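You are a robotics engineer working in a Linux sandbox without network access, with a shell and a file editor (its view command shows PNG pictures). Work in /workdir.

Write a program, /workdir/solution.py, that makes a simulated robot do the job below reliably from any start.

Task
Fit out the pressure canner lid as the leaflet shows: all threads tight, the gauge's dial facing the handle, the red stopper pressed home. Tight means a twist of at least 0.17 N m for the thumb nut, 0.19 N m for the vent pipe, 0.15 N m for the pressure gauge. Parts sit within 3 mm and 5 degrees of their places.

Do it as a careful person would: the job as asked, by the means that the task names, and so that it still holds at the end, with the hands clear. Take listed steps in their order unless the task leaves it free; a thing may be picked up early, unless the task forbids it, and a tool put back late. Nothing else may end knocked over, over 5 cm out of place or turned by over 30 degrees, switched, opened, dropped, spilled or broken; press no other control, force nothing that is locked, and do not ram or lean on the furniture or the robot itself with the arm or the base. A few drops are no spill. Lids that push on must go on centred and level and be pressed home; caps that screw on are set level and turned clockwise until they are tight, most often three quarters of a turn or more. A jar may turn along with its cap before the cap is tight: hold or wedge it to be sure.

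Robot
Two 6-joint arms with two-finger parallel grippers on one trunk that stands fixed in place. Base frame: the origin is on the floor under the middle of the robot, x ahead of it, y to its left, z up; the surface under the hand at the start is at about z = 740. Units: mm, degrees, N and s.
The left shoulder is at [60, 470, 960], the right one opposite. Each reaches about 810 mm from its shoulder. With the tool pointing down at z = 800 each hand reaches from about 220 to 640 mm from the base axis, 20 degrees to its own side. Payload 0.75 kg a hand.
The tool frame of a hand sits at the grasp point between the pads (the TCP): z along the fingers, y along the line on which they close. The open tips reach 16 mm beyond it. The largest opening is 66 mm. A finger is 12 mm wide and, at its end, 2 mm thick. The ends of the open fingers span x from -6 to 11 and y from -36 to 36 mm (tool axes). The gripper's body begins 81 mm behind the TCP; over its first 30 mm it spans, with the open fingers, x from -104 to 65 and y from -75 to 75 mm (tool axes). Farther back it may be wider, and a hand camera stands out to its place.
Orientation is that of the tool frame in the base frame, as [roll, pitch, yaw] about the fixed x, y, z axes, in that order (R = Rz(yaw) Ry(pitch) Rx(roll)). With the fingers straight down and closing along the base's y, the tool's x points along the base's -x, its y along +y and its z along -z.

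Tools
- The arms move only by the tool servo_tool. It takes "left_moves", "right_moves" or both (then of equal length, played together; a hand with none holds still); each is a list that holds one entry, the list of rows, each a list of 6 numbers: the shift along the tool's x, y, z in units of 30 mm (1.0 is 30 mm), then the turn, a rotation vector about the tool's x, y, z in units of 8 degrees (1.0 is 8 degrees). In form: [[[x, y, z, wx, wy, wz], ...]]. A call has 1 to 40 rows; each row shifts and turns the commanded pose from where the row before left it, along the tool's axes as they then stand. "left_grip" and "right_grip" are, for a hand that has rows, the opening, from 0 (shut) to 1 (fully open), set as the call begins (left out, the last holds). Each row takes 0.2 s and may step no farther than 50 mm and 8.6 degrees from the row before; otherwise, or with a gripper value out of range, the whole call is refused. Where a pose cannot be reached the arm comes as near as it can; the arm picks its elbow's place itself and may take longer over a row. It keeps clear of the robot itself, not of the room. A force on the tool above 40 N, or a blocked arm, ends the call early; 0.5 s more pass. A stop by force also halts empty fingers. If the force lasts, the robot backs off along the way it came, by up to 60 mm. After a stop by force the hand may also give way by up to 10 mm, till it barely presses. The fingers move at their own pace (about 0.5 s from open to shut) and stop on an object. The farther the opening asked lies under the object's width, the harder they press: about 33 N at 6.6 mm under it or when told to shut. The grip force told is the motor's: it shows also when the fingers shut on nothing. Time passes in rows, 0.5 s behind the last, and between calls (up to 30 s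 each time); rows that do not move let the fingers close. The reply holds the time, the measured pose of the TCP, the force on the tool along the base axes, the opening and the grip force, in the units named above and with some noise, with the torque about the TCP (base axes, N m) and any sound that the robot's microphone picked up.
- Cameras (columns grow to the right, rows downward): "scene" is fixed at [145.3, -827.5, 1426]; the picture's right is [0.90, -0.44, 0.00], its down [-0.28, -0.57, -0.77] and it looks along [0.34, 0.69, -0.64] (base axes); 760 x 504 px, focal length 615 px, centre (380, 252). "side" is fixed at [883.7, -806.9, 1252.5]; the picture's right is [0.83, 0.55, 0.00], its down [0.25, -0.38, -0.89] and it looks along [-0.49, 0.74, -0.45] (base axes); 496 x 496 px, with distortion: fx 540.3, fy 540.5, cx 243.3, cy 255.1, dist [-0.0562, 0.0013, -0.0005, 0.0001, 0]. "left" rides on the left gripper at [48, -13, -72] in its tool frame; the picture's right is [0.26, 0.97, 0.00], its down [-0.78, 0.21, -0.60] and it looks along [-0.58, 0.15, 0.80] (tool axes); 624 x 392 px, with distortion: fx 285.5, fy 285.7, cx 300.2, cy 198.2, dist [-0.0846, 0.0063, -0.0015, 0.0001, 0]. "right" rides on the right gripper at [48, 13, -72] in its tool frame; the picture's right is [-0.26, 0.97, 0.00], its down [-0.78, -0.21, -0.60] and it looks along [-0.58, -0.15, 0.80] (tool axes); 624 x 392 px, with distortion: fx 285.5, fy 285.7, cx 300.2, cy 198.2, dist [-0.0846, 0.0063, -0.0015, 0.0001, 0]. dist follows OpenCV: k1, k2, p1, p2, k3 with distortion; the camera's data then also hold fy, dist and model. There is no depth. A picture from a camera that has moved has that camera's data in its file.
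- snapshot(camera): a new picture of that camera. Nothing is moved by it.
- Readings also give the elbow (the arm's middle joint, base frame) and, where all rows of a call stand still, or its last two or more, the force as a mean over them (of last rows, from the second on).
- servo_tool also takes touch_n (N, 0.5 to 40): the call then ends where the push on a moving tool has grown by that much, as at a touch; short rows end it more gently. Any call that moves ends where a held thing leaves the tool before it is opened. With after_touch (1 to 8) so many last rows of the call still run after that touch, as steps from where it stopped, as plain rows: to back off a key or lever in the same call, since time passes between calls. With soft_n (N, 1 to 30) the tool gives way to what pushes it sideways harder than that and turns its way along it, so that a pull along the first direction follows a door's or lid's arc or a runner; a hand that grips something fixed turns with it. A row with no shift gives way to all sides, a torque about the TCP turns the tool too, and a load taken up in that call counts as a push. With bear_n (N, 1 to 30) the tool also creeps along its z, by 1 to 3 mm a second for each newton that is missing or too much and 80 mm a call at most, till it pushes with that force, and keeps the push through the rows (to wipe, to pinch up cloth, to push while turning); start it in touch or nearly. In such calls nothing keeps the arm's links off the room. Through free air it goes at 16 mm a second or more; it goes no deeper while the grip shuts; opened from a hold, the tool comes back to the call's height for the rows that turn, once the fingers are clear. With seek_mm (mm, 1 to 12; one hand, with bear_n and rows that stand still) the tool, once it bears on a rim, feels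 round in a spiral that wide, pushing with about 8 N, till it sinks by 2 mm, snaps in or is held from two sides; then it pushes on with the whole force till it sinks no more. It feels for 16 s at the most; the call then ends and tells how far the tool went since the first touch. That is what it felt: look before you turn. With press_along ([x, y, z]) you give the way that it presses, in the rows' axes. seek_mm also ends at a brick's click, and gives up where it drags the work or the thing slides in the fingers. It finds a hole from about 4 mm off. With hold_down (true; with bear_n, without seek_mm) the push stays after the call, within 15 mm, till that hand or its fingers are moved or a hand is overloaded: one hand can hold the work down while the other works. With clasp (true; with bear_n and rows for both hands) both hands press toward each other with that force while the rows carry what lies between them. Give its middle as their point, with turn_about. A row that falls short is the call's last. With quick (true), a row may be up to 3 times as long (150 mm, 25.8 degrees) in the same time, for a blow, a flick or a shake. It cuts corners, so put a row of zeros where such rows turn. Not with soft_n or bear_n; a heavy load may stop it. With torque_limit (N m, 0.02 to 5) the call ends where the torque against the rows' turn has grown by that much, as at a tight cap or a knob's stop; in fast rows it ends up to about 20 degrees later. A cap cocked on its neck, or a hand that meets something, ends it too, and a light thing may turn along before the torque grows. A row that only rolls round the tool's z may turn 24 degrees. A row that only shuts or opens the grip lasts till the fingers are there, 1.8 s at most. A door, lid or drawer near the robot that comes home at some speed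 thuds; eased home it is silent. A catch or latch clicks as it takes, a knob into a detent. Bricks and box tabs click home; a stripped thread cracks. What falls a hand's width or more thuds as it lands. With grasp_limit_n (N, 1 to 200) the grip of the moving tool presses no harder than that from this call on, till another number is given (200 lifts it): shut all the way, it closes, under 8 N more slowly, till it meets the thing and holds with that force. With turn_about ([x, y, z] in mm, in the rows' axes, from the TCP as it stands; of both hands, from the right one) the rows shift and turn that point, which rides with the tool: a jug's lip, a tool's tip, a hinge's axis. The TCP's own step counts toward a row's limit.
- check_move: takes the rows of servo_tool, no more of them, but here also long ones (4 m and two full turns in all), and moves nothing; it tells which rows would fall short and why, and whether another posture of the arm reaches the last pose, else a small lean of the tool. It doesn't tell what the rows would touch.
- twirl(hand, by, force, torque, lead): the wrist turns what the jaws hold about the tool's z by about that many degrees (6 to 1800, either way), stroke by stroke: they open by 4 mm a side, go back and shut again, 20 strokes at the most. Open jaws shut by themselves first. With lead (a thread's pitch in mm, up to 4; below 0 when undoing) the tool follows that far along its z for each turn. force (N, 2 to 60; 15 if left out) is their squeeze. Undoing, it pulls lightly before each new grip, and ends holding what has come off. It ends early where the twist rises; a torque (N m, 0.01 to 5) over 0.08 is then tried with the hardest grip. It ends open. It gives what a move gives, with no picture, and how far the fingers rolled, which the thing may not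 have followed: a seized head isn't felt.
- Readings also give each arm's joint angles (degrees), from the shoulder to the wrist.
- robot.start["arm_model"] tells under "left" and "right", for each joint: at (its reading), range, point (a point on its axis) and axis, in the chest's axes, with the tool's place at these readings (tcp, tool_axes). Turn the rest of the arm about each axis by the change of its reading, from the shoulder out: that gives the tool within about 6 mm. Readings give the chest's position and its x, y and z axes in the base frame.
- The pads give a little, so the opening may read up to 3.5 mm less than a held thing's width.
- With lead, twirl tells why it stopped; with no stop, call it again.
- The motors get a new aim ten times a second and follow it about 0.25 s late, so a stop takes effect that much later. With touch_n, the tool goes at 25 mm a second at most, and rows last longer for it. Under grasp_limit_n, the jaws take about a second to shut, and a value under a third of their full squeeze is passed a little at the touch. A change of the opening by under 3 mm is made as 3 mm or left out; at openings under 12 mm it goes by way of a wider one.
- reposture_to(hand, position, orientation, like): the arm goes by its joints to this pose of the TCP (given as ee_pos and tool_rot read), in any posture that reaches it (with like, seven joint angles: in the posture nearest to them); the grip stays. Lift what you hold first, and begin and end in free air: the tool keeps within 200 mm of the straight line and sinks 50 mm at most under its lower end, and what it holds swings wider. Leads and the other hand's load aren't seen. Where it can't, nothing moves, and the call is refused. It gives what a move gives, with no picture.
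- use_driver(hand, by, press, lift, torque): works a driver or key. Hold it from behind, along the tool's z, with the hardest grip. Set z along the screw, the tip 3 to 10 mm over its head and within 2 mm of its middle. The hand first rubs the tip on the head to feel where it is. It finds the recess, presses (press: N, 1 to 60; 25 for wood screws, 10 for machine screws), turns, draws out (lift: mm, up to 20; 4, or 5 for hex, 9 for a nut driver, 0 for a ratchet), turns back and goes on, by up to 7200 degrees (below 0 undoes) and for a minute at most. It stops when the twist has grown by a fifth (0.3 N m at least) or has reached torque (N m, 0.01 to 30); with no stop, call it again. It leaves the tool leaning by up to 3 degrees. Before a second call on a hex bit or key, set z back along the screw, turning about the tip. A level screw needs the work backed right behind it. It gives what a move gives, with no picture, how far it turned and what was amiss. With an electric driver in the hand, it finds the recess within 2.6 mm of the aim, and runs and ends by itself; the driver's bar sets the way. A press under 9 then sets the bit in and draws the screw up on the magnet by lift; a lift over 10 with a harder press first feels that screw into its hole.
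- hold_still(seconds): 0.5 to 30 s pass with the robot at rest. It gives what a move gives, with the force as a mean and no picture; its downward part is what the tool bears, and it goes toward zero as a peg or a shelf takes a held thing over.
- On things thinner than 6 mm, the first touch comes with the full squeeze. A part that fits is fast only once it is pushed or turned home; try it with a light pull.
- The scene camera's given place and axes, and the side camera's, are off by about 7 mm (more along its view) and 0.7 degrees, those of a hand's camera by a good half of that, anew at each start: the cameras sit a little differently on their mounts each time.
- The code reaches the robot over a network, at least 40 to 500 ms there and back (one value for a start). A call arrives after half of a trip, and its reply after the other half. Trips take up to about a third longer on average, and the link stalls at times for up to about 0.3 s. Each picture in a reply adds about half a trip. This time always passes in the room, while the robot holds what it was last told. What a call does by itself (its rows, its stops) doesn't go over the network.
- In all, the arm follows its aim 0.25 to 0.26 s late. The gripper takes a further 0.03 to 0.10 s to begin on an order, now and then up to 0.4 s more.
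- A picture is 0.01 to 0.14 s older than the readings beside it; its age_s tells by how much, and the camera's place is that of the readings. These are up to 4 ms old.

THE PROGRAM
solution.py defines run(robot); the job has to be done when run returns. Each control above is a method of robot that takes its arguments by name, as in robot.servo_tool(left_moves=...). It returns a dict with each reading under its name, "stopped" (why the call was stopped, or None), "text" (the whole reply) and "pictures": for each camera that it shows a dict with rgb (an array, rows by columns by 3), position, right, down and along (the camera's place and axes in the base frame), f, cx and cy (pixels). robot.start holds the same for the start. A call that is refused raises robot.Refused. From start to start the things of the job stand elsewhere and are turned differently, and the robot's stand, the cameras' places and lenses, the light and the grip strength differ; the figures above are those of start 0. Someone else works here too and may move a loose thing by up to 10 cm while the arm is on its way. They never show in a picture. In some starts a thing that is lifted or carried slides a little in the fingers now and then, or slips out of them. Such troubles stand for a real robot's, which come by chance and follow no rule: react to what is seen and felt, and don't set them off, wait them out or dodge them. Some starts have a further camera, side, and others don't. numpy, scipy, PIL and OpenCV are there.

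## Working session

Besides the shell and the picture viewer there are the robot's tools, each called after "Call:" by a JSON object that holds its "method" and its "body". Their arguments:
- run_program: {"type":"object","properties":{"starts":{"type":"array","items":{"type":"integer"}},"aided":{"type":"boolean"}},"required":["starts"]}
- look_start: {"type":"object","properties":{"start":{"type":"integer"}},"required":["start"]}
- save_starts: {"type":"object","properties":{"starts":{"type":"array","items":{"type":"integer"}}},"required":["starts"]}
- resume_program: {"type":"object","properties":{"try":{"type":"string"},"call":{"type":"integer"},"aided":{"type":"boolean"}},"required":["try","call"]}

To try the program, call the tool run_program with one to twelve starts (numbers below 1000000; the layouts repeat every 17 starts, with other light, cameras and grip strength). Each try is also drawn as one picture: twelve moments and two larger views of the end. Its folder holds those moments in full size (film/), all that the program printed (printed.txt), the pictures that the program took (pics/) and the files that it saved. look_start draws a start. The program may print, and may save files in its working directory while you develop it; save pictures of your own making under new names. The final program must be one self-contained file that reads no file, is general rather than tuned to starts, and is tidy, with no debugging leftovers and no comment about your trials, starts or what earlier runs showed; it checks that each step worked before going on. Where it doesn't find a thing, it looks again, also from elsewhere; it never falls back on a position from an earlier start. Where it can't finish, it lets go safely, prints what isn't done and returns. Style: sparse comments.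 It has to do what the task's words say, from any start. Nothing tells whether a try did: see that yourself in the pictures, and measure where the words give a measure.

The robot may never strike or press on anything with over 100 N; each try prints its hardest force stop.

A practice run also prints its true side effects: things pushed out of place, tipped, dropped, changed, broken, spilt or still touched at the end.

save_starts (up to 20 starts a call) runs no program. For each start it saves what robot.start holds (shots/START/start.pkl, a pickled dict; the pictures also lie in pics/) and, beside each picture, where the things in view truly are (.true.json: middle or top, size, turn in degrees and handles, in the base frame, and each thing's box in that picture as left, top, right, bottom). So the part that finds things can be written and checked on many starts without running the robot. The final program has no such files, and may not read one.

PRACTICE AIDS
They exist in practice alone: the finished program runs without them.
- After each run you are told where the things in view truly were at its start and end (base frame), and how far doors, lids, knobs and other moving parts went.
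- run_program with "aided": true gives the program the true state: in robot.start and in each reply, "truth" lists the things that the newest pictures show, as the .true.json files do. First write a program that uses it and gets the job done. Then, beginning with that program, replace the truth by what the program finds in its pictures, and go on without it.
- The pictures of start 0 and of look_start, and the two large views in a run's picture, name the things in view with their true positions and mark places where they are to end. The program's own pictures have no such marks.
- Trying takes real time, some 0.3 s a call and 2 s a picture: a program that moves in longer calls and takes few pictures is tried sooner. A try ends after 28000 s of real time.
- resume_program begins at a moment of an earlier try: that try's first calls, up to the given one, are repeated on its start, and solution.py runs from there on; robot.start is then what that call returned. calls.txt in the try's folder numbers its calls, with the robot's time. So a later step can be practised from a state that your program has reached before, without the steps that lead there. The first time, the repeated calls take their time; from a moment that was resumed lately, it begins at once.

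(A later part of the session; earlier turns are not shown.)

```bash
cd /workdir && cat src/a_base.py src/b_calib.py src/c_arm.py
```

```text
"""Fits out a pressure canner lid with two arms. Lengths in mm, angles in degrees."""
import contextlib
import copy
import functools
import itertools

import cv2
import numpy as np
from scipy import ndimage, sparse
from scipy.spatial import ConvexHull
from scipy.spatial.transform import Rotation

HANDS = ('left', 'right')
EX, EY, EZ = np.eye(3)
TABLE_Z, BOARD_Z = 740.0, 750.0


class Trouble(Exception):
    """A step did not work."""


# ---------------------------------------------------------------- geometry

def unit(v):
    v = np.asarray(v, float)
    return v / np.maximum(np.linalg.norm(v, axis=-1, keepdims=True), 1e-12)


def norm(v):
    return float(np.linalg.norm(v))


def cross(a, b):
    return np.array([a[1] * b[2] - a[2] * b[1], a[2] * b[0] - a[0] * b[2], a[0] * b[1] - a[1] * b[0]])


def skew(v):
    s = np.zeros(v.shape[:-1] + (3, 3))
    s[..., 2, 1], s[..., 0, 2], s[..., 1, 0] = v[..., 0], v[..., 1], v[..., 2]
    return s - np.swapaxes(s, -1, -2)


def rot(vector):
    vector = np.radians(np.asarray(vector, float))
    if vector.ndim == 1:
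        return cv2.Rodrigues(vector)[0]
    return Rotation.from_rotvec(vector.reshape(-1, 3)).as_matrix().reshape(*vector.shape, 3)


def rotvec(matrix):
    return Rotation.from_matrix(matrix).as_rotvec(degrees=True)


def wrap(angle, period=360.0):
    return (angle + period / 2) % period - period / 2


def heading(v):
    return float(np.degrees(np.arctan2(v[1], v[0])))


def bearing(angle):
    return np.array([np.cos(np.radians(angle)), np.sin(np.radians(angle)), 0.0])


def angle_between(a, b):
    return float(np.degrees(np.arccos(np.clip(unit(a) @ unit(b), -1, 1))))


def pose(position=(0, 0, 0), rotation=np.eye(3)):
    t = np.zeros(np.broadcast_shapes(np.shape(position)[:-1], np.shape(rotation)[:-2]) + (4, 4))
    t[..., :3, :3], t[..., :3, 3], t[..., 3, 3] = rotation, position, 1
    return t


def spun(angle):
    return pose(rotation=rot(np.multiply.outer(angle, EZ)))


def inverse(t):
    return np.linalg.inv(t)


def apply(t, points):
    """Points carried by one pose, or by each of many."""
    shift = t[:3, 3] if t.ndim == 2 else t[..., None, :3, 3]
    return np.asarray(points, float) @ np.swapaxes(t[..., :3, :3], -1, -2) + shift


def shifted(t, by):
    return pose(by) @ t


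def turned(t, vector, about):
    return pose(about, rot(vector)) @ pose(-np.asarray(about, float)) @ t


def blend(a, b, share):
    turn = rotvec(b[:3, :3] @ a[:3, :3].T)
    return pose(a[:3, 3] + share * (b[:3, 3] - a[:3, 3]), rot(share * turn) @ a[:3, :3])


def upright(t):
    return pose(t[:3, 3]) @ spun(heading(t[:3, 0]))


def tilt(t):
    return angle_between(t[:3, 2], EZ)


def turn_between(a, b):
    return norm(rotvec(a[:3, :3] @ b[:3, :3].T))


def frame_along(z, x=EX):
    """A rotation with this z axis and its x axis as near to x as can be."""
    z = unit(z)
    y = cross(z, x)
    y = unit(y if norm(y) > 1e-6 else cross(z, EY))
    return np.column_stack([cross(y, z), y, z])


def pointing_down(facing, lean=0.0):
    """Tool axes: the camera looks toward `facing`, and the fingers lean that way by `lean`."""
    return rot(facing * EZ) @ rot(-lean * EY) @ np.diag([-1.0, 1.0, -1.0])


# ---------------------------------------------------------------- kinematics

UPPER_ARM = np.array([59.55, 0.0, 300.0])
FOREARM, HAND_LENGTH = 300.0, 199.7
JOINT_LOW = np.array([-165.0, -95.0, 22.0, -148.0, 14.0, -168.0])
JOINT_HIGH = np.array([165.0, 68.0, 152.0, 148.0, 122.0, 168.0])
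PLANK_EDGE = np.array([198.0, 851.0])
KNUCKLES = np.array([(x, side * y, z) for side in (1, -1) for x, y, z in
                     [(-93, 10, -113), (-3, 64, -85), (44, 0, -83), (7, 17, -6), (-3, 41, -48), (5, 29, -159)]])


def off_plank(tools):
    """How much room a hand has to spare from the plank that the arms stand on."""
    return np.linalg.norm((apply(tools, KNUCKLES)[..., ::2] - PLANK_EDGE).clip(0), axis=-1).min(-1) - 12


class Chain:
    """The six joints of one arm."""

    def __init__(self, hand):
        self.side = 1.0 if hand == 'left' else -1.0
        self.shoulder = np.array([60.0, 470.0 * self.side, 960.0])
        roll = -self.side * EZ
        self.axes = np.array([roll, EY, EY, roll, EY, roll])
        self.links = np.array([0 * EZ, UPPER_ARM, 0 * EZ, FOREARM * EZ, 0 * EZ, HAND_LENGTH * EZ])

    def frames(self, q):
        """The tool's pose, and a point and the axis of each joint."""
        r, p, points, axes = np.eye(3), self.shoulder, [], []
        for angle, axis, link in zip(q, self.axes, self.links):
            points.append(p)
            axes.append(r @ axis)
            r = r @ rot(angle * axis)
            p = p + r @ link
        return pose(p, r), np.array(points), np.array(axes)

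    def forward(self, q):
        return self.frames(q)[0]

    def solve(self, tool):
        """Joint angles for one pose or many, elbow up; beyond its length, those of the stretched arm."""
        x, y, z = np.moveaxis(tool[..., :3, 3] - HAND_LENGTH * tool[..., :3, 2] - self.shoulder, -1, 0)
        upper, offset = norm(UPPER_ARM), np.arctan2(UPPER_ARM[0], UPPER_ARM[2])
        cosine = np.clip((x * x + y * y + z * z - upper ** 2 - FOREARM ** 2) / (2 * upper * FOREARM), -1, 1)
        bend = np.arccos(cosine)
        lift = np.arctan2(np.hypot(x, y), z) - np.arctan2(FOREARM * np.sin(bend), upper + FOREARM * cosine)
        waist, shoulder, elbow = np.degrees([np.arctan2(y, x), lift - offset, bend + offset])
        r = rot(np.multiply.outer(-shoulder - elbow, EY)) @ rot(np.multiply.outer(-waist, EZ)) @ tool[..., :3, :3]
        forearm, pitch, roll = np.degrees([np.arctan2(r[..., 1, 2], r[..., 0, 2]), np.arccos(r[..., 2, 2].clip(-1, 1)),
                                           np.arctan2(r[..., 2, 1], -r[..., 2, 0])])
        return np.stack([-self.side * waist, shoulder, elbow, -self.side * forearm, pitch, -self.side * roll], -1)

    def gravity(self, q):
        """The joints' torques (N m) under the arm's own weight, roughly."""
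        tool, points, axes = self.frames(q)
        masses = [(0.8, (points[1] + points[2]) / 2, 1), (0.8, (points[2] + points[4]) / 2, 2),
                  (0.9, points[4] + 75 * tool[:3, 2], 5)]
        return np.array([sum(cross(c - points[j], -9.8e-3 * m * EZ) @ axes[j] for m, c, last in masses if j <= last)
                         for j in range(6)])


# ---------------------------------------------------------------- cameras and calibration

CAMERA_MOUNT = {'left': pose([48.35, -12.85, -72.3], rot([-31.17, -23.98, 72.40])),
                'right': pose([48.35, 12.85, -72.3], rot([-25.68, -33.38, 100.87]))}


class ArmModel:
    """Where an arm's tool and camera truly are, given its motor readings."""

    # joint offsets, joint sag per N m, shift and turn of the camera on its mount, shift of the shoulder
    SPREAD = np.array([1.5, 1, 1, 3, 3, 3, 1e-3, 0.02, 0.03, 0.1, 0.2, 1e-3, 5, 5, 5, 0.45, 0.45, 0.45, 2, 2, 2])

    def __init__(self, hand):
        self.hand, self.chain, self.values = hand, Chain(hand), np.zeros(len(self.SPREAD))
        self.camera_offset, self.grey = np.zeros(3), np.zeros(3)

    def true_angles(self, q):
        return q + self.values[:6] + self.values[6:12] * self.chain.gravity(q)

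    def tool(self, q):
        return shifted(self.chain.forward(self.true_angles(q)), self.values[18:])

    def mount(self):
        nominal = CAMERA_MOUNT[self.hand]
        return pose(nominal[:3, 3] + self.values[12:15], rot(self.values[15:18]) @ nominal[:3, :3])

    def motor_angles(self, tool):
        """The readings at which the tool is truly at this pose."""
        q = self.chain.solve(shifted(tool, -self.values[18:]))
        return q - self.values[:6] - self.values[6:12] * self.chain.gravity(q)

    def strain(self, tools):
        """For each pose: 0 well within the arm's range, more near its ends, infinite beyond."""
        q = self.chain.solve(shifted(tools, -self.values[18:])) - self.values[:6]
        room = np.minimum(q - JOINT_LOW, JOINT_HIGH - q) / [20, 8, 35, 30, 15, 25]
        room = np.concatenate([room, off_plank(tools)[..., None] / 20], -1)
        return np.where(room.min(-1) < 0, np.inf, ((1 - room).clip(0) ** 2).sum(-1))

    def camera_slopes(self, q):
        """The camera's pose, and how it turns (rad) and shifts with each of the values."""
        tool, points, axes = self.chain.frames(self.true_angles(q))
        camera = tool @ self.mount()
        joints = np.radians(np.vstack([axes.T, np.cross(axes, camera[:3, 3] - points).T]))
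        none = np.zeros((3, 3))
        mount = np.block([[none, np.radians(tool[:3, :3]), none], [tool[:3, :3], none, np.eye(3)]])
        return shifted(camera, self.values[18:]), np.hstack([joints, joints * self.chain.gravity(q), mount])


class View:
    """One picture of a hand's camera, with the readings that belong to it."""

    def __init__(self, picture, model, opening):
        self.rgb, self.model, self.opening = np.asarray(picture['rgb']), model, opening
        axes = Rotation.from_matrix(np.column_stack([picture[k] for k in ('right', 'down', 'along')])).as_matrix()
        self.given = pose(picture['position'], axes) @ inverse(CAMERA_MOUNT[model.hand])
        self.matrix = np.array([[picture['f'], 0, picture['cx']], [0, picture.get('fy', picture['f']), picture['cy']],
                                [0, 0, 1.0]])
        self.dist = np.array(picture.get('dist', np.zeros(5)), float)
        self.shape = self.rgb.shape[:2]
        self.clear, self.layers = np.full(self.shape, 255, np.uint8), None
        self.update()

    def update(self):
        self.q = self.model.chain.solve(shifted(self.given, -self.model.camera_offset))
        self.tool = self.model.tool(self.q)
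        self.camera = self.tool @ self.model.mount()
        self.eye = self.camera[:3, 3]

    def project(self, points):
        """Pixels of points; those behind the camera or far beside it land outside the picture."""
        local = (np.asarray(points, float) - self.eye) @ self.camera[:3, :3]
        depth = np.maximum(local[..., 2], 1e-3)
        x, y = local[..., 0] / depth, local[..., 1] / depth
        r2 = np.minimum(x * x + y * y, 4.0)
        k1, k2, p1, p2, k3 = self.dist
        gain = 1 + r2 * (k1 + r2 * (k2 + r2 * k3))
        xc, yc = np.clip(x, -2, 2), np.clip(y, -2, 2)
        u = x * gain + 2 * p1 * xc * yc + p2 * (r2 + 2 * xc * xc)
        v = y * gain + 2 * p2 * xc * yc + p1 * (r2 + 2 * yc * yc)
        return np.clip(np.stack([u, v], -1) * np.diag(self.matrix)[:2] + self.matrix[:2, 2], -5e3, 5e3)

    def shows(self, pixels):
        column, row = np.rint(pixels[..., 0]).astype(int), np.rint(pixels[..., 1]).astype(int)
        inside = (column > 1) & (column < self.shape[1] - 2) & (row > 1) & (row < self.shape[0] - 2)
        return inside & (self.clear[row * inside, column * inside] > 0)

    def undistort(self, pixels):
        pixels = np.asarray(pixels, float).reshape(-1, 1, 2)
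        return cv2.undistortPointsIter(pixels, self.matrix, self.dist, None, None, (3, 20, 1e-6))[:, 0]

    def rays(self, pixels):
        flat = self.undistort(pixels)
        return unit(np.column_stack([flat, np.ones(len(flat))]) @ self.camera[:3, :3].T)


@functools.lru_cache(8)
def gradients(view):
    smooth = cv2.GaussianBlur(16 * np.sqrt(view.rgb.astype(np.float32)), (0, 0), 0.6)
    return [cv2.Scharr(smooth, -1, dx, 1 - dx) / 32 for dx in (1, 0)]


def feature_tracks(views, masks):
    """Points seen in three views or more: rough places, and rows of (view, point, x, y)."""
    sift = cv2.SIFT_create(1200, contrastThreshold=0.015, enable_precise_upscale=True)
    found = []
    for view, mask in zip(views, masks):
        keys, marks = sift.detectAndCompute(cv2.cvtColor(view.rgb, cv2.COLOR_RGB2GRAY), mask.astype(np.uint8))
        if len(keys) < 10:
            found.append(None)
            continue
        pixels, spot = np.unique(np.array([k.pt for k in keys]), axis=0, return_inverse=True)
        marks = np.sqrt(marks / marks.sum(1, keepdims=True))
        found.append((view.undistort(pixels), view.rays(pixels), spot.ravel(), marks))
    parent = {}

    def root(a):
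        while parent.setdefault(a, a) != a:
            a = parent[a]
        return a

    for i, j in itertools.combinations([k for k, f in enumerate(found) if f], 2):
        (flat_i, rays_i, spot_i, marks_i), (flat_j, rays_j, spot_j, marks_j) = found[i], found[j]
        plane = unit(np.cross(views[i].eye - views[j].eye, rays_i[spot_i]))
        alike = (marks_i @ marks_j.T) * (np.abs(plane @ rays_j[spot_j].T) < 0.2)
        rows, best = np.arange(len(alike)), alike.argmax(1)
        first, mutual = alike[rows, best], alike.argmax(0)[best] == rows
        alike[rows, best] = 0
        good = mutual & (1 - first < 0.6 * (1 - alike.max(1)))
        a, b = spot_i[good], spot_j[best[good]]
        if len(a) < 14:
            continue
        _, keep = cv2.findEssentialMat(flat_i[a], flat_j[b], np.eye(3), cv2.RANSAC, 0.99, 0.003, 300)
        if keep is not None and keep.sum() >= max(12, 0.3 * len(a)):
            for m, n in zip(a[keep[:, 0] > 0], b[keep[:, 0] > 0]):
                parent[root((i, m))] = root((j, n))
    tracks = {}
    for node in list(parent):
        tracks.setdefault(root(node), []).append(node)
    points, seen = [], []
    for track in tracks.values():
        if len(track) < 3 or len({i for i, _ in track}) < len(track):
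            continue
        rays, eyes = np.array([found[i][1][m] for i, m in track]), np.array([views[i].eye for i, _ in track])
        across = np.eye(3) - rays[:, :, None] * rays[:, None]
        if np.linalg.eigvalsh(across.mean(0))[0] < 0.004:
            continue
        point = np.linalg.solve(across.sum(0), np.einsum('nij,nj->i', across, eyes))
        if ((point - eyes) * rays).sum(1).min() > 80:
            seen += [(i, len(points), *found[i][0][m]) for i, m in track]
            points.append(point)
    return np.array(points), np.array(seen)


def adjust(views, points, seen, rounds=22):
    """Fits both arm models and the points to the sightings. Returns each sighting's miss (px)."""
    models = list(dict.fromkeys(v.model for v in views))
    size, count = len(ArmModel.SPREAD), len(views)
    which, point = seen[:, 0].astype(int), seen[:, 1].astype(int)
    play = np.zeros((count, 6))
    stiffness = 1 / np.r_[np.tile(ArmModel.SPREAD, len(models)), np.tile([4e-4] * 3 + [0.15] * 3, count)] ** 2
    focal, rows = views[0].matrix[0, 0], np.repeat(np.arange(2 * len(seen)), 9)
    columns = np.repeat(np.hstack([6 * which[:, None] + np.arange(6), 6 * count + 3 * point[:, None] + np.arange(3)]), 2, 0)
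    for step in range(rounds):
        slopes = np.hstack([np.zeros((6 * count, size * len(models))), np.eye(6 * count)])
        cameras = np.zeros((count, 4, 4))
        for i, view in enumerate(views):
            k = size * models.index(view.model)
            camera, slopes[6 * i:6 * i + 6, k:k + size] = view.model.camera_slopes(view.q)
            cameras[i] = pose(camera[:3, 3] + play[i, 3:], rot(np.degrees(play[i, :3])) @ camera[:3, :3])
        offset, back = points[point] - cameras[which, :3, 3], cameras[which, :3, :3].transpose(0, 2, 1)
        local = np.einsum('nij,nj->ni', back, offset)
        depth = np.maximum(local[:, 2:], 20)
        miss = focal * (local[:, :2] / depth - seen[:, 2:])
        length = np.linalg.norm(miss, axis=1)
        weight = 1 / (0.4 * np.sqrt(1 + (length / max(0.5, 12 * 0.75 ** step)) ** 2))
        lens = np.concatenate([np.eye(2) / depth[:, :, None], -(local[:, :2] / depth ** 2)[:, :, None]], 2)
        by_point = focal * weight[:, None, None] * lens @ back
        blocks = np.concatenate([by_point @ skew(offset), -by_point, by_point], 2)
        jacobian = sparse.csr_matrix((blocks.ravel(), (rows, columns.ravel())))
        by_camera, by_points = jacobian[:, :6 * count], jacobian[:, 6 * count:]
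        own = np.tile(1e-5 * np.eye(3), (len(points), 1, 1))
        np.add.at(own, point, by_point.transpose(0, 2, 1) @ by_point)
        own = sparse.bsr_matrix((np.linalg.inv(own), np.arange(len(points)), np.arange(len(points) + 1)))
        shared, residual = by_camera.T @ by_points, (miss * weight[:, None]).ravel()
        pull = by_points.T @ residual
        normal = slopes.T @ (by_camera.T @ by_camera - shared @ own @ shared.T).toarray() @ slopes + np.diag(stiffness)
        drift = np.r_[np.ravel([m.values for m in models]), play.ravel()]
        change = -np.linalg.solve(normal, slopes.T @ (by_camera.T @ residual - shared @ (own @ pull)) + stiffness * drift)
        points = points - (own @ (pull + shared.T @ (slopes @ change))).reshape(-1, 3)
        for k, model in enumerate(models):
            model.values = model.values + change[size * k:size * (k + 1)]
        play += change[size * len(models):].reshape(-1, 6)
    for view in views:
        view.update()
    return length


# ---------------------------------------------------------------- moving an arm

FULL_OPENING = 66.0
STIFFNESS = np.array([0.75, 4.6, 4.0, 0.18, 0.65, 0.18])
SMALLEST_STEP = np.array([0.03, 0.06, 0.12, 0.08, 0.1, 0.2])


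class Stopped(Trouble):
    """The robot ended a move early."""


class Friction:
    """How far each joint's aim must lead it: the middle and half-width of its dead band, learnt on the way."""

    def __init__(self, chain):
        self.chain = chain
        self.band = np.array([[0, 0.12], [0.55, 0.4], [0.1, 0.42], [0, 0.15], [-0.1, 0.25], [0, 0.22]])
        self.doubt = np.tile(np.diag([0.5, 0.3]), (6, 1, 1))

    def lead(self, q, way):
        lead = self.band[:, 0] + way * self.band[:, 1]
        lead[1] += (0.06 * way[1] - 0.13) * self.chain.gravity(q)[1]
        return lead

    def travelled(self, distance):
        self.doubt[:, 0, 0] = np.minimum(self.doubt[:, 0, 0] + 0.02 + (distance / 300) ** 2, 1.0)
        self.doubt[:, 1, 1] = np.minimum(self.doubt[:, 1, 1] + 0.004 + (distance / 1200) ** 2, 0.3)

    def learn(self, q, way, lag):
        surprise = np.clip(lag - self.lead(q, way), -0.7, 0.7)
        for j in np.flatnonzero(way):
            seen = np.array([1.0, way[j]])
            gain = self.doubt[j] @ seen / (seen @ self.doubt[j] @ seen + 1)
            self.band[j] += gain * surprise[j]
            self.doubt[j] -= np.outer(gain, seen @ self.doubt[j])
        self.band[:, 1] = np.maximum(self.band[:, 1], 0.04)


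class Arm:
    """Moves one arm to true poses."""

    def __init__(self, robot, hand):
        self.robot, self.hand, self.model = robot, hand, ArmModel(hand)
        self.chain, self.side = self.model.chain, self.model.chain.side
        self.friction, self.snaps = Friction(self.chain), 0
        self.read(robot.start)
        self.aim, self.aim_known, self.parked = self.q.copy(), False, False

    def read(self, reply):
        axes = Rotation.from_euler('xyz', reply[self.hand + '_tool_rot'], degrees=True).as_matrix()
        self.q = self.chain.solve(pose(reply[self.hand + '_ee_pos'], axes))
        self.opening, self.reply = float(reply[self.hand + '_grip_width']), reply
        self.force, self.torque = (np.array(reply[self.hand + name]) for name in ('_ft_force', '_ft_torque'))
        self.snaps += 'snap' in (reply.get('heard') or '')

    @property
    def tool(self):
        return self.model.tool(self.q)

    def look(self):
        reply = self.robot.snapshot(camera=self.hand)
        view = View(reply['pictures'][self.hand], self.model, self.opening)
        self.q = view.q
        return view

    def send(self, aims, opening=None, **options):
        """Plays the joints' aims as rows."""
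        rows, last = [], self.chain.forward(self.aim)
        for aim in aims:
            goal = self.chain.forward(aim)
            step = inverse(last) @ goal
            shift, turn = norm(step[:3, 3]), rotvec(step[:3, :3])
            parts = int(max(shift / 49, norm(turn) / (23.5 if shift + norm(turn[:2]) < 1e-6 else 8.5))) + 1
            for target in [blend(last, goal, (k + 1) / parts) for k in range(parts)]:
                step, last = inverse(last) @ target, target
                rows.append(np.r_[step[:3, 3] / 30, rotvec(step[:3, :3]) / 8].round(9).tolist())
        if opening is not None:
            options[self.hand + '_grip'] = float(np.clip(opening / FULL_OPENING, 0, 1))
        for k in range(0, len(rows), 40):
            self.read(self.robot.servo_tool(**{self.hand + '_moves': [rows[k:k + 40]]}, **options))
            if self.reply['stopped'] or 'out of reach' in self.reply['text']:
                self.aim, self.aim_known = self.q.copy(), False
                raise Stopped(self.reply['stopped'] or 'a pose is out of reach')
        self.aim = np.array(aims[-1])

    def anchor(self):
        """In free air: sets the commanded pose, which drifts in long turns and is uncertain after a stop."""
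        aim = self.aim if self.aim_known else self.resting()
        goal = self.chain.forward(aim)
        try:
            self.read(self.robot.reposture_to(
                hand=self.hand, position=goal[:3, 3].tolist(), like=np.insert(aim, 2, 0).tolist(),
                orientation=Rotation.from_matrix(goal[:3, :3]).as_euler('xyz', degrees=True).tolist()))
        except self.robot.Refused as refusal:
            note('REFUSED', refusal)
            return
        self.aim, self.aim_known = aim, not self.reply['stopped']
        if self.reply['stopped']:
            raise Stopped(self.reply['stopped'])

    def resting(self):
        return self.q + self.friction.lead(self.q, np.zeros(6))

    def bend(self, q, force, twist=0.0):
        """How far the aims must lead the soft joints for a force at the tool and a twist about the vertical."""
        tool, points, axes = self.chain.frames(q)
        return ((np.cross(tool[:3, 3] - points, force) / 1000 + twist * EZ) * axes).sum(1) / STIFFNESS

    def follow(self, path, opening=None, free=True, rest=0, extra=0.0, anchor=False, **options):
        """Runs through joint angles, one a row. Joints that need not move are left slack."""
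        aims, start = [], self.tool
        last, way, run = self.q, np.zeros(6), np.zeros(6)
        for q in np.array(path):
            step = q - last
            moving = np.abs(step) > SMALLEST_STEP * np.where(np.sign(step) == way, 0, 1)
            run = np.where(moving, np.where(np.sign(step) == way, run, 0) + np.abs(step), run)
            way, last = np.where(moving, np.sign(step), way), np.where(moving, q, last)
            aims.append(last + self.friction.lead(last, way) + extra)
        self.send(aims + aims[-1:] * rest, opening, **options)
        if anchor:
            self.anchor()
        self.friction.travelled(norm(self.tool[:3, 3] - start[:3, 3]))
        if free and self.aim_known:
            self.friction.learn(last, way * (run > 0.4) * (np.abs(step) < 2.5 + 3 * rest), self.aim - self.q)

    def line(self, goal, pace=25.0, start=None):
        """Joint angles along a straight way of the tool."""
        start = self.tool if start is None else start
        step = inverse(start) @ goal
        parts = int(max(norm(step[:3, 3]) / pace, norm(rotvec(step[:3, :3])) / min(pace / 2, 7.5))) + 1
        path = np.array([self.model.motor_angles(blend(start, goal, (k + 1) / parts)) for k in range(parts)])
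        if path[:, 2].min() < JOINT_LOW[2] - 8 or np.abs(np.diff(path, axis=0)).max(initial=0) > 60:
            raise Trouble('a pose is beyond the reach of the %s arm' % self.hand)
        return path

    def sweep(self, goal, pace=45.0, start=None):
        """Joint angles along a straight way of the joints."""
        start = self.q if start is None else start
        tools = [self.chain.forward(start + (goal - start) * share) for share in np.linspace(0, 1, 7)]
        steps = [inverse(a) @ b for a, b in zip(tools, tools[1:])]
        parts = int(6 * max(max(norm(s[:3, 3]) / pace, norm(rotvec(s[:3, :3])) / 7.8) for s in steps)) + 1
        return [start + (goal - start) * (k + 1) / parts for k in range(parts)]

    def lifted(self, q, height):
        """Joint angles with the arm raised from the shoulder, so that the tool is at least this high."""
        while self.chain.forward(q)[2, 3] < height and q[1] > JOINT_LOW[1] + 10:
            q = q - 1.5 * np.eye(6)[1]
        return q

    def move(self, goal, pace=25.0, opening=None, free=True, rest=0):
        self.follow(self.line(goal, pace), opening, free, rest)

    def settle(self, goal, point=(0, 0, 0), within=0.8, height=2.0, tries=4):
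        """Corrects until a point of the tool is where the goal has it."""
        for _ in range(tries):
            miss = apply(goal, point) - apply(self.tool, point)
            if norm(miss[:2]) < within and abs(miss[2]) < height and turn_between(goal, self.tool) < 1.5:
                return True
            self.move(goal, rest=1)
        return False

    def grip(self, opening, force=200.0):
        self.send([self.aim], opening, grasp_limit_n=force)
        return self.opening

    def push(self, tool, force):
        """Bears straight down, from the height that the tool has got to on the vertical through a pose."""
        q = self.model.motor_angles(shifted(tool, (self.tool - tool)[2, 3] * EZ))
        bend = self.bend(q, -force * EZ)
        self.send([q + self.friction.lead(q, np.sign(bend) * (np.abs(bend) > 0.01)) + bend] * 2)

    def relax(self):
        self.send([self.resting()])

    def roll(self, angle):
        """Turns the wrist clockwise, as seen from behind the hand."""
        parts = int(abs(angle) / 23) + 1
        self.send([self.aim - self.side * angle * (k + 1) / parts * np.eye(6)[5] for k in range(parts)])

    def circle(self, angle, point, rest=0):
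        """Turns the tool clockwise about the vertical through a point, and keeps the push that it has."""
        turns = np.linspace(0, -angle, int(abs(angle) / 8) + 2)
        path = np.array([self.model.motor_angles(turned(self.tool, turn * EZ, point)) for turn in turns])
        aims = list(self.aim + wrap(path[1:] - path[0]))
        self.send(aims + aims[-1:] * rest)
```

```bash
cd /workdir && cat src/d_shapes.py src/e_parts.py
```

```text
# ---------------------------------------------------------------- shapes, and fitting them to pictures

REACHES = (8, 6, 4, 3, 2, 2, 1.5)
FAINT_EDGE = 4.0


class Solid:
    """A convex piece: its planes, and points along its edges with the two faces that meet there."""

    def __init__(self, corners, tone=None, spacing=2.0):
        hull = ConvexHull(corners)
        self.corners, self.tone = hull.points[hull.vertices], tone
        self.planes = np.unique(hull.equations.round(5), axis=0)
        normals, edges = hull.equations[:, :3], []
        for face, k in itertools.product(range(len(normals)), range(3)):
            other = hull.neighbors[face, k]
            if other > face and normals[face] @ normals[other] < 0.99999:
                a, b = hull.points[np.delete(hull.simplices[face], k)]
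                count = max(1, round(norm(b - a) / spacing))
                edges += [(a + (b - a) * (n + 0.5) / count, b - a, normals[face], normals[other]) for n in range(count)]
        self.points, tangents, self.first, self.second = np.array(edges).transpose(1, 0, 2)
        self.tangents, self.sharp = unit(tangents), (self.first * self.second).sum(1) < 0.8

    def moved(self, place):
        other = copy.copy(self)
        other.corners, other.points = apply(place, self.corners), apply(place, self.points)
        other.tangents, other.first, other.second = (v @ place[:3, :3].T for v in (self.tangents, self.first, self.second))
        other.planes = self.planes @ inverse(place)
        return other

    def top(self, x, y):
        """The height of its upper side over a grid; 0 beside it."""
        high, low = np.full(x.shape, np.inf), np.zeros(x.shape)
        for a, b, c, d in self.planes:
            level = -(a * x + b * y + d) / (c if abs(c) > 1e-4 else 1e-4)
            high, low = (high, np.maximum(low, level)) if c < -1e-4 else (np.minimum(high, level), low)
        return np.where(high > low, high, 0)

    def hides(self, eye, points):
        start = self.planes[:, :3] @ eye + self.planes[:, 3] + 0.02
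        end = points @ self.planes[:, :3].T + self.planes[:, 3] + 0.02
        crossing = start / np.where(start == end, 1e-9, start - end)
        enter = np.where(start >= end, crossing, 0).max(1)
        return enter < np.where(start < end, crossing, 1).min(1).clip(max=1) - 0.002


def lathed(profile, tone=None, place=np.eye(4), sides=32, spacing=2.0):
    """A solid turned about z from pairs of radius and height."""
    ring = np.array([bearing(360 * k / sides) for k in range(sides)]) * (1 + (np.pi / sides) ** 2 / 2)
    return Solid(apply(place, np.vstack([radius * ring + z * EZ for radius, z in profile])), tone, spacing)


def rod(radius, low, high, tone=None, at=(0, 0), **options):
    return lathed([(radius, low), (radius, high)], tone, pose([*at, 0]), **options)


def block(x, y, z, tone=None, spacing=2.0):
    return Solid(np.array(list(itertools.product(x, y, z)), float), tone, spacing)


def moved(shape, place):
    return [solid.moved(place) for solid in shape]


def edge_points(shape):
    return np.vstack([solid.points for solid in shape])


def gap(shape, points):
    """How far, at least, the nearest point of each set lies outside a shape; below 0, inside."""
    return np.min([(points @ s.planes[:, :3].T + s.planes[:, 3]).max(-1).min(-1) for s in shape], 0)


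def outline(shape, eye):
    """The edges of a shape that show from the eye: points, tangents, outward normals on a contour, and whose they are."""
    found = []
    for k, solid in enumerate(shape):
        toward = eye - solid.points
        first, second = (toward * solid.first).sum(1), (toward * solid.second).sum(1)
        contour = (first > 0) != (second > 0)
        shown = contour | (solid.sharp & (first > 0))
        outward = unit(solid.first + solid.second) * contour[:, None]
        found.append(np.column_stack([solid.points, solid.tangents, outward, np.full(len(shown), k)])[shown])
    found = np.vstack(found)
    for k, solid in enumerate(shape):
        found = found[~solid.hides(eye, found[:, :3]) | (found[:, 9] == k)]
    return found[:, :3], found[:, 3:6], found[:, 6:9], found[:, 9].astype(int)


def sample(image, pixels):
    pixels = np.asarray(pixels, np.float32)
    if pixels.ndim == 2:
        return sample(image, pixels[:, None])[:, 0]
    return cv2.remap(image, pixels, None, cv2.INTER_LINEAR)


def edge_strength(view, pixels, normals, steps):
    at = pixels[:, None] + steps[:, None] * normals[:, None]
    gx, gy = (sample(gradient, at) for gradient in gradients(view))
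    nx, ny = normals[:, :1, None], normals[:, 1:, None]
    return np.sqrt(np.maximum(((gx * nx + gy * ny) ** 2 - (gx * ny - gy * nx) ** 2).sum(2), 0))


def edge_misses(shape, place, view, reach):
    """For each edge point in view: where it is, how its pixel moves across the edge, how far the nearest
    edge in the picture lies, and how clear that is."""
    points, tangents, _, _ = outline(shape, apply(inverse(place), view.eye))
    points, tangents = apply(place, points), tangents @ place[:3, :3].T
    pixels = view.project(points)
    keep = view.shows(pixels)
    if keep.sum() < 4:
        return np.zeros((0, 3)), np.zeros((0, 3)), np.zeros(0), np.zeros(0)
    points, tangents, pixels = points[keep], tangents[keep], pixels[keep]
    slopes = (view.project(points[:, None] + 0.1 * np.eye(3)) - pixels[:, None]) / 0.1
    along = np.einsum('ni,nij->nj', tangents, slopes)
    normals = unit(along[:, ::-1] * [1, -1])
    steps = np.arange(-np.ceil(reach) - 1, np.ceil(reach) + 1.1, 1.0)
    strength = edge_strength(view, pixels, normals, steps)
    before, middle, after = strength[:, :-2], strength[:, 1:-1], strength[:, 2:]
    offsets = steps[1:-1] + 0.5 * (before - after) / np.minimum(before - 2 * middle + after, -1e-3)
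    clear = middle ** 2 / (middle ** 2 + FAINT_EDGE ** 2) * ((middle >= before) & (middle > after))
    best = (clear * np.exp(-(offsets / reach) ** 2)).argmax(1)
    rows = np.arange(len(best))
    return points, np.einsum('nij,nj->ni', slopes, normals), np.clip(offsets[rows, best], -20, 20), clear[rows, best]


def fit(shape, place, views, spread=(20, 20, 20, 20, 20, 20), reaches=REACHES, axes=np.eye(3)):
    """Moves a shape onto the edges in the views; spread is how far it may shift and turn on the given axes.
    Returns the pose, the share of its edges that were found, and the covariance."""
    start, frame = place, np.kron(np.eye(2), axes)
    prior = frame @ np.diag(1 / np.square(spread)) @ frame.T
    for reach in reaches:
        found = [edge_misses(shape, place, view, reach) for view in views]
        points, slopes, misses, clear = (np.concatenate(part) for part in zip(*found))
        if len(points) < 8:
            return start, 0.0, np.linalg.inv(prior)
        jacobian = np.hstack([slopes, np.radians(np.cross(points - place[:3, 3], slopes))])
        drift = np.r_[place[:3, 3] - start[:3, 3], rotvec(place[:3, :3] @ start[:3, :3].T)]
        step = np.zeros(6)
        for scale in (reach, reach / 2, reach / 3):
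            weights = 0.5 * clear / (1 + ((misses - jacobian @ step) / scale) ** 2) ** 2
            normal = jacobian.T @ (weights[:, None] * jacobian) + prior
            step = np.linalg.solve(normal, jacobian.T @ (weights * misses) - prior @ drift)
        place = pose(place[:3, 3] + step[:3], rot(step[3:]) @ place[:3, :3])
    return place, float((clear * np.exp(-(misses - jacobian @ step) ** 2 / 2)).mean()), np.linalg.inv(normal)


def fingers(opening, travel=0.0):
    """Both fingers at an opening, with the room that they need to open farther."""
    inner, outer = (lambda z: 0.096 * (15.7 - z)), (lambda z: travel / 2 + 3.3 + 0.306 * (15.7 - max(z, -60)))
    bulge = [(22.4 + 7.4 * np.cos(a), -52.2 + 7.4 * np.sin(a)) for a in np.radians(np.arange(-90, 61, 30))]
    outlines = [[(-3, 15.7), (7.7, 15.7), (25.9, -60), (-25.5, -60)], bulge + [(-15, -60), (19, -39)],
                [(-25.5, -60), (20, -60), (20, -81), (-31, -81)]]
    return [Solid([(x, side * (opening / 2 + y), z) for x, z in corners for y in (inner(z), outer(z))], 'dark', spacing)
            for side in (1, -1) for corners, spacing in zip(outlines, (3.0, 12.0, 15.0))]


def paint(view, shape, place, grow=0):
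    """The pixels that a shape covers."""
    mask = np.zeros(view.shape, np.uint8)
    for solid in shape:
        points = apply(place, np.vstack([solid.corners, solid.points]))
        points = points[(points - view.eye) @ view.camera[:3, 2] > 8]
        if len(points) > 2:
            cv2.fillConvexPoly(mask, cv2.convexHull(np.rint(8 * view.project(points)).astype(np.int32)), 255, shift=3)
    return cv2.dilate(mask, cv2.getStructuringElement(cv2.MORPH_ELLIPSE, (2 * grow + 1,) * 2)) if grow else mask


def mask_fingers(view, grow=4):
    view.clear = 255 - paint(view, fingers(view.opening), view.tool, grow)


# ---------------------------------------------------------------- the lid and its parts

# Each part's frame has its origin at the middle of its foot and z up, as it stands when fitted.
# The lid's x axis points to the gauge's port, and the gauge's points away from its dial.
LID_RADIUS, LID_TOP, BOSS_TOP = 134.8, 36.3, 43.0
STUDS = [np.array([0.0, 58.0, 80.0]), np.array([0.0, -58.0, 80.0])]
GAUGE_PORT, VENT_PORT = np.array([76.0, 0.0, 55.5]), np.array([-72.0, 30.0, 55.5])
SAFETY_PORT = np.array([-66.0, -50.0, 46.0])
DIAL = (0, 0, 46.1)


def mouth(radius, z, at=(0, 0)):
    return rod(radius, z - 0.06, z + 0.06, None, at, sides=20)


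def port(at):
    return [lathed([(14.7, LID_TOP), (13.3, BOSS_TOP)], 'steel', pose([*at[:2], 0])),
            lathed([(4.7, BOSS_TOP), (4.7, at[2] - 1), (4.0, at[2])], 'brass', pose([*at[:2], 0]), 20, 1.0)]


LID_BODY = [lathed([(LID_RADIUS, 0), (LID_RADIUS, 17.2), (107.2, LID_TOP)], 'steel', sides=120, spacing=50)]
LID_FITTINGS = [rod(12.9, LID_TOP, SAFETY_PORT[2], 'steel', SAFETY_PORT[:2]), mouth(5.8, SAFETY_PORT[2], SAFETY_PORT[:2]),
                *port(GAUGE_PORT), *port(VENT_PORT), *(rod(2.8, LID_TOP, s[2], 'steel', s[:2], sides=16) for s in STUDS)]
LID = LID_BODY + LID_FITTINGS

BOARD = [block((-150, 150), (-110, 110), (-10, 0), 'board', 8.0)]
WASHER_STANDS = np.array([[-30.0, 30.0, 7.0], [-30.0, -30.0, 7.0]])
WASHER_RACK = [block((x - 17, x + 17), (y - 5, y + 5), (0, z)) for x, y, z in WASHER_STANDS] + [rod(10, 0, 9, at=(-100, 40))]
PEG = [rod(4.5, 0, 9, at=(95, -30))]


class Kind:
    """A kind of part.
    mark: a tone, and the height and size of a patch that has it.
    rests, leans: its tilts on level ground, and when it lies across a step.
    holds: where the fingers may close: middle, direction, width.
    symmetry: a turn about its axis that leaves it the same."""

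    def __init__(self, name, count, shape, mark, rests, leans, holds, symmetry=15):
        self.name, self.count, self.shape, self.holds = name, count, shape, holds
        self.rests, self.leans = rests, leans
        self.tone, self.mark, self.patch = mark[0], np.array([0, 0, mark[1]], float), mark[2]
        self.sure = {'blue': 1.2, 'red': 1.1}.get(self.tone, 0.9)
        self.points, self.round = edge_points(shape), symmetry < 90
        self.height = self.points[:, 2].max()
        self.middle = self.height / 2 * EZ
        self.spins = spun(np.arange(0.0, 360, symmetry))
        self.flip = pose(self.height * EZ, rot(180 * EY))

    def attitudes(self, tilts, spins=(0,), coarse=1):
        arm = np.linalg.norm(self.points - self.mark, axis=1).max()
        headings = np.linspace(0, 360, int(max(arm / coarse, 10)), endpoint=False)
        return [rot(h * EZ) @ rot(t * EY) @ rot(s * EZ) for t in tilts for s in (spins if t % 180 else [0])
                for h in (headings if t % 180 or not self.round else [0])]


HANDLE = Kind('handle', 1, [block((-10.5, 10.5), (-49, 49), (23, 32), 'dark', 4.0),
                            *(rod(11.8, 0, 34, 'dark', s[:2]) for s in STUDS), *(mouth(3.3, 34, s[:2]) for s in STUDS)],
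              ('dark', 26, 10), (0, 90, 180), (),
              [((0, y, 27.5), closing, width) for closing, width in ((EX, 21), (EZ, 13)) for y in (0, 30, -30)], 180)
NUT = Kind('thumb nut', 2, [rod(12.25, 2.3, 14.7, 'brass'), rod(11.2, 0, 16, 'brass'), mouth(3.6, 0)],
           ('brass', 8, 7), (0, 90), (30,), [((0, 0, 8), EY, 24.4)])
WASHER = Kind('washer', 2, [rod(12.5, 0, 4, 'blue'), mouth(5.3, 0), mouth(5.3, 4)],
              ('blue', 3, 9), (0,), (25,), [((0, 0, 3), EY, 25)])
PIPE = Kind('vent pipe', 1, [rod(12.3, 0, 14.4, 'steel'), rod(4, 14.4, 43.5, 'steel', sides=20), mouth(6.0, 0)],
            ('steel', 10, 8), (0, 105), (88, 122), [((0, 0, 7.5), EY, 24.6)])
GAUGE = Kind('gauge', 1, [lathed([(26, -11.3), (28, -9.3), (28, 9.3), (26, 11.3)], 'steel', pose(DIAL, rot(90 * EY)), 48, 4.0),
                          lathed([(11.35, 0), (11.35, 14.4), (5.6, 20.5)], 'brass'), mouth(6.0, 0)],
             ('brass', 9, 7), (90,), (0,), [(DIAL, EY, 56), ((0, 0, 7), EY, 22.7), ((0, 0, 7), EX, 22.7)], 360)
STOPPER = Kind('stopper', 1, [lathed([(10.3, 8), (10.3, 16.2), (5, 18)], 'red'), rod(5.3, 0, 8, 'red', sides=20)],
               ('red', 12, 7), (0, 90, 180), (30, 62), [((0, 0, 13.5), EY, 20.6)])
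REGULATOR = Kind('regulator', 1, [rod(18.9, 0, 5, 'steel'), rod(9.4, 5, 28, 'steel'),
                                  lathed([(9, 28), (9, 42.5), (7, 46)], 'dark')],
                 ('dark', 37, 5), (0, 104), (15,), [((0, 0, 22), EY, 18.8)])
RING = Kind('weight ring', 2, [rod(21, 0, 10, 'brass', sides=48), mouth(10.6, 0), mouth(10.6, 10)],
            ('brass', 7, 14), (0,), (22,), [((0, 0, 6), EY, 42)])
KINDS = [HANDLE, GAUGE, RING, REGULATOR, NUT, WASHER, STOPPER, PIPE]
```

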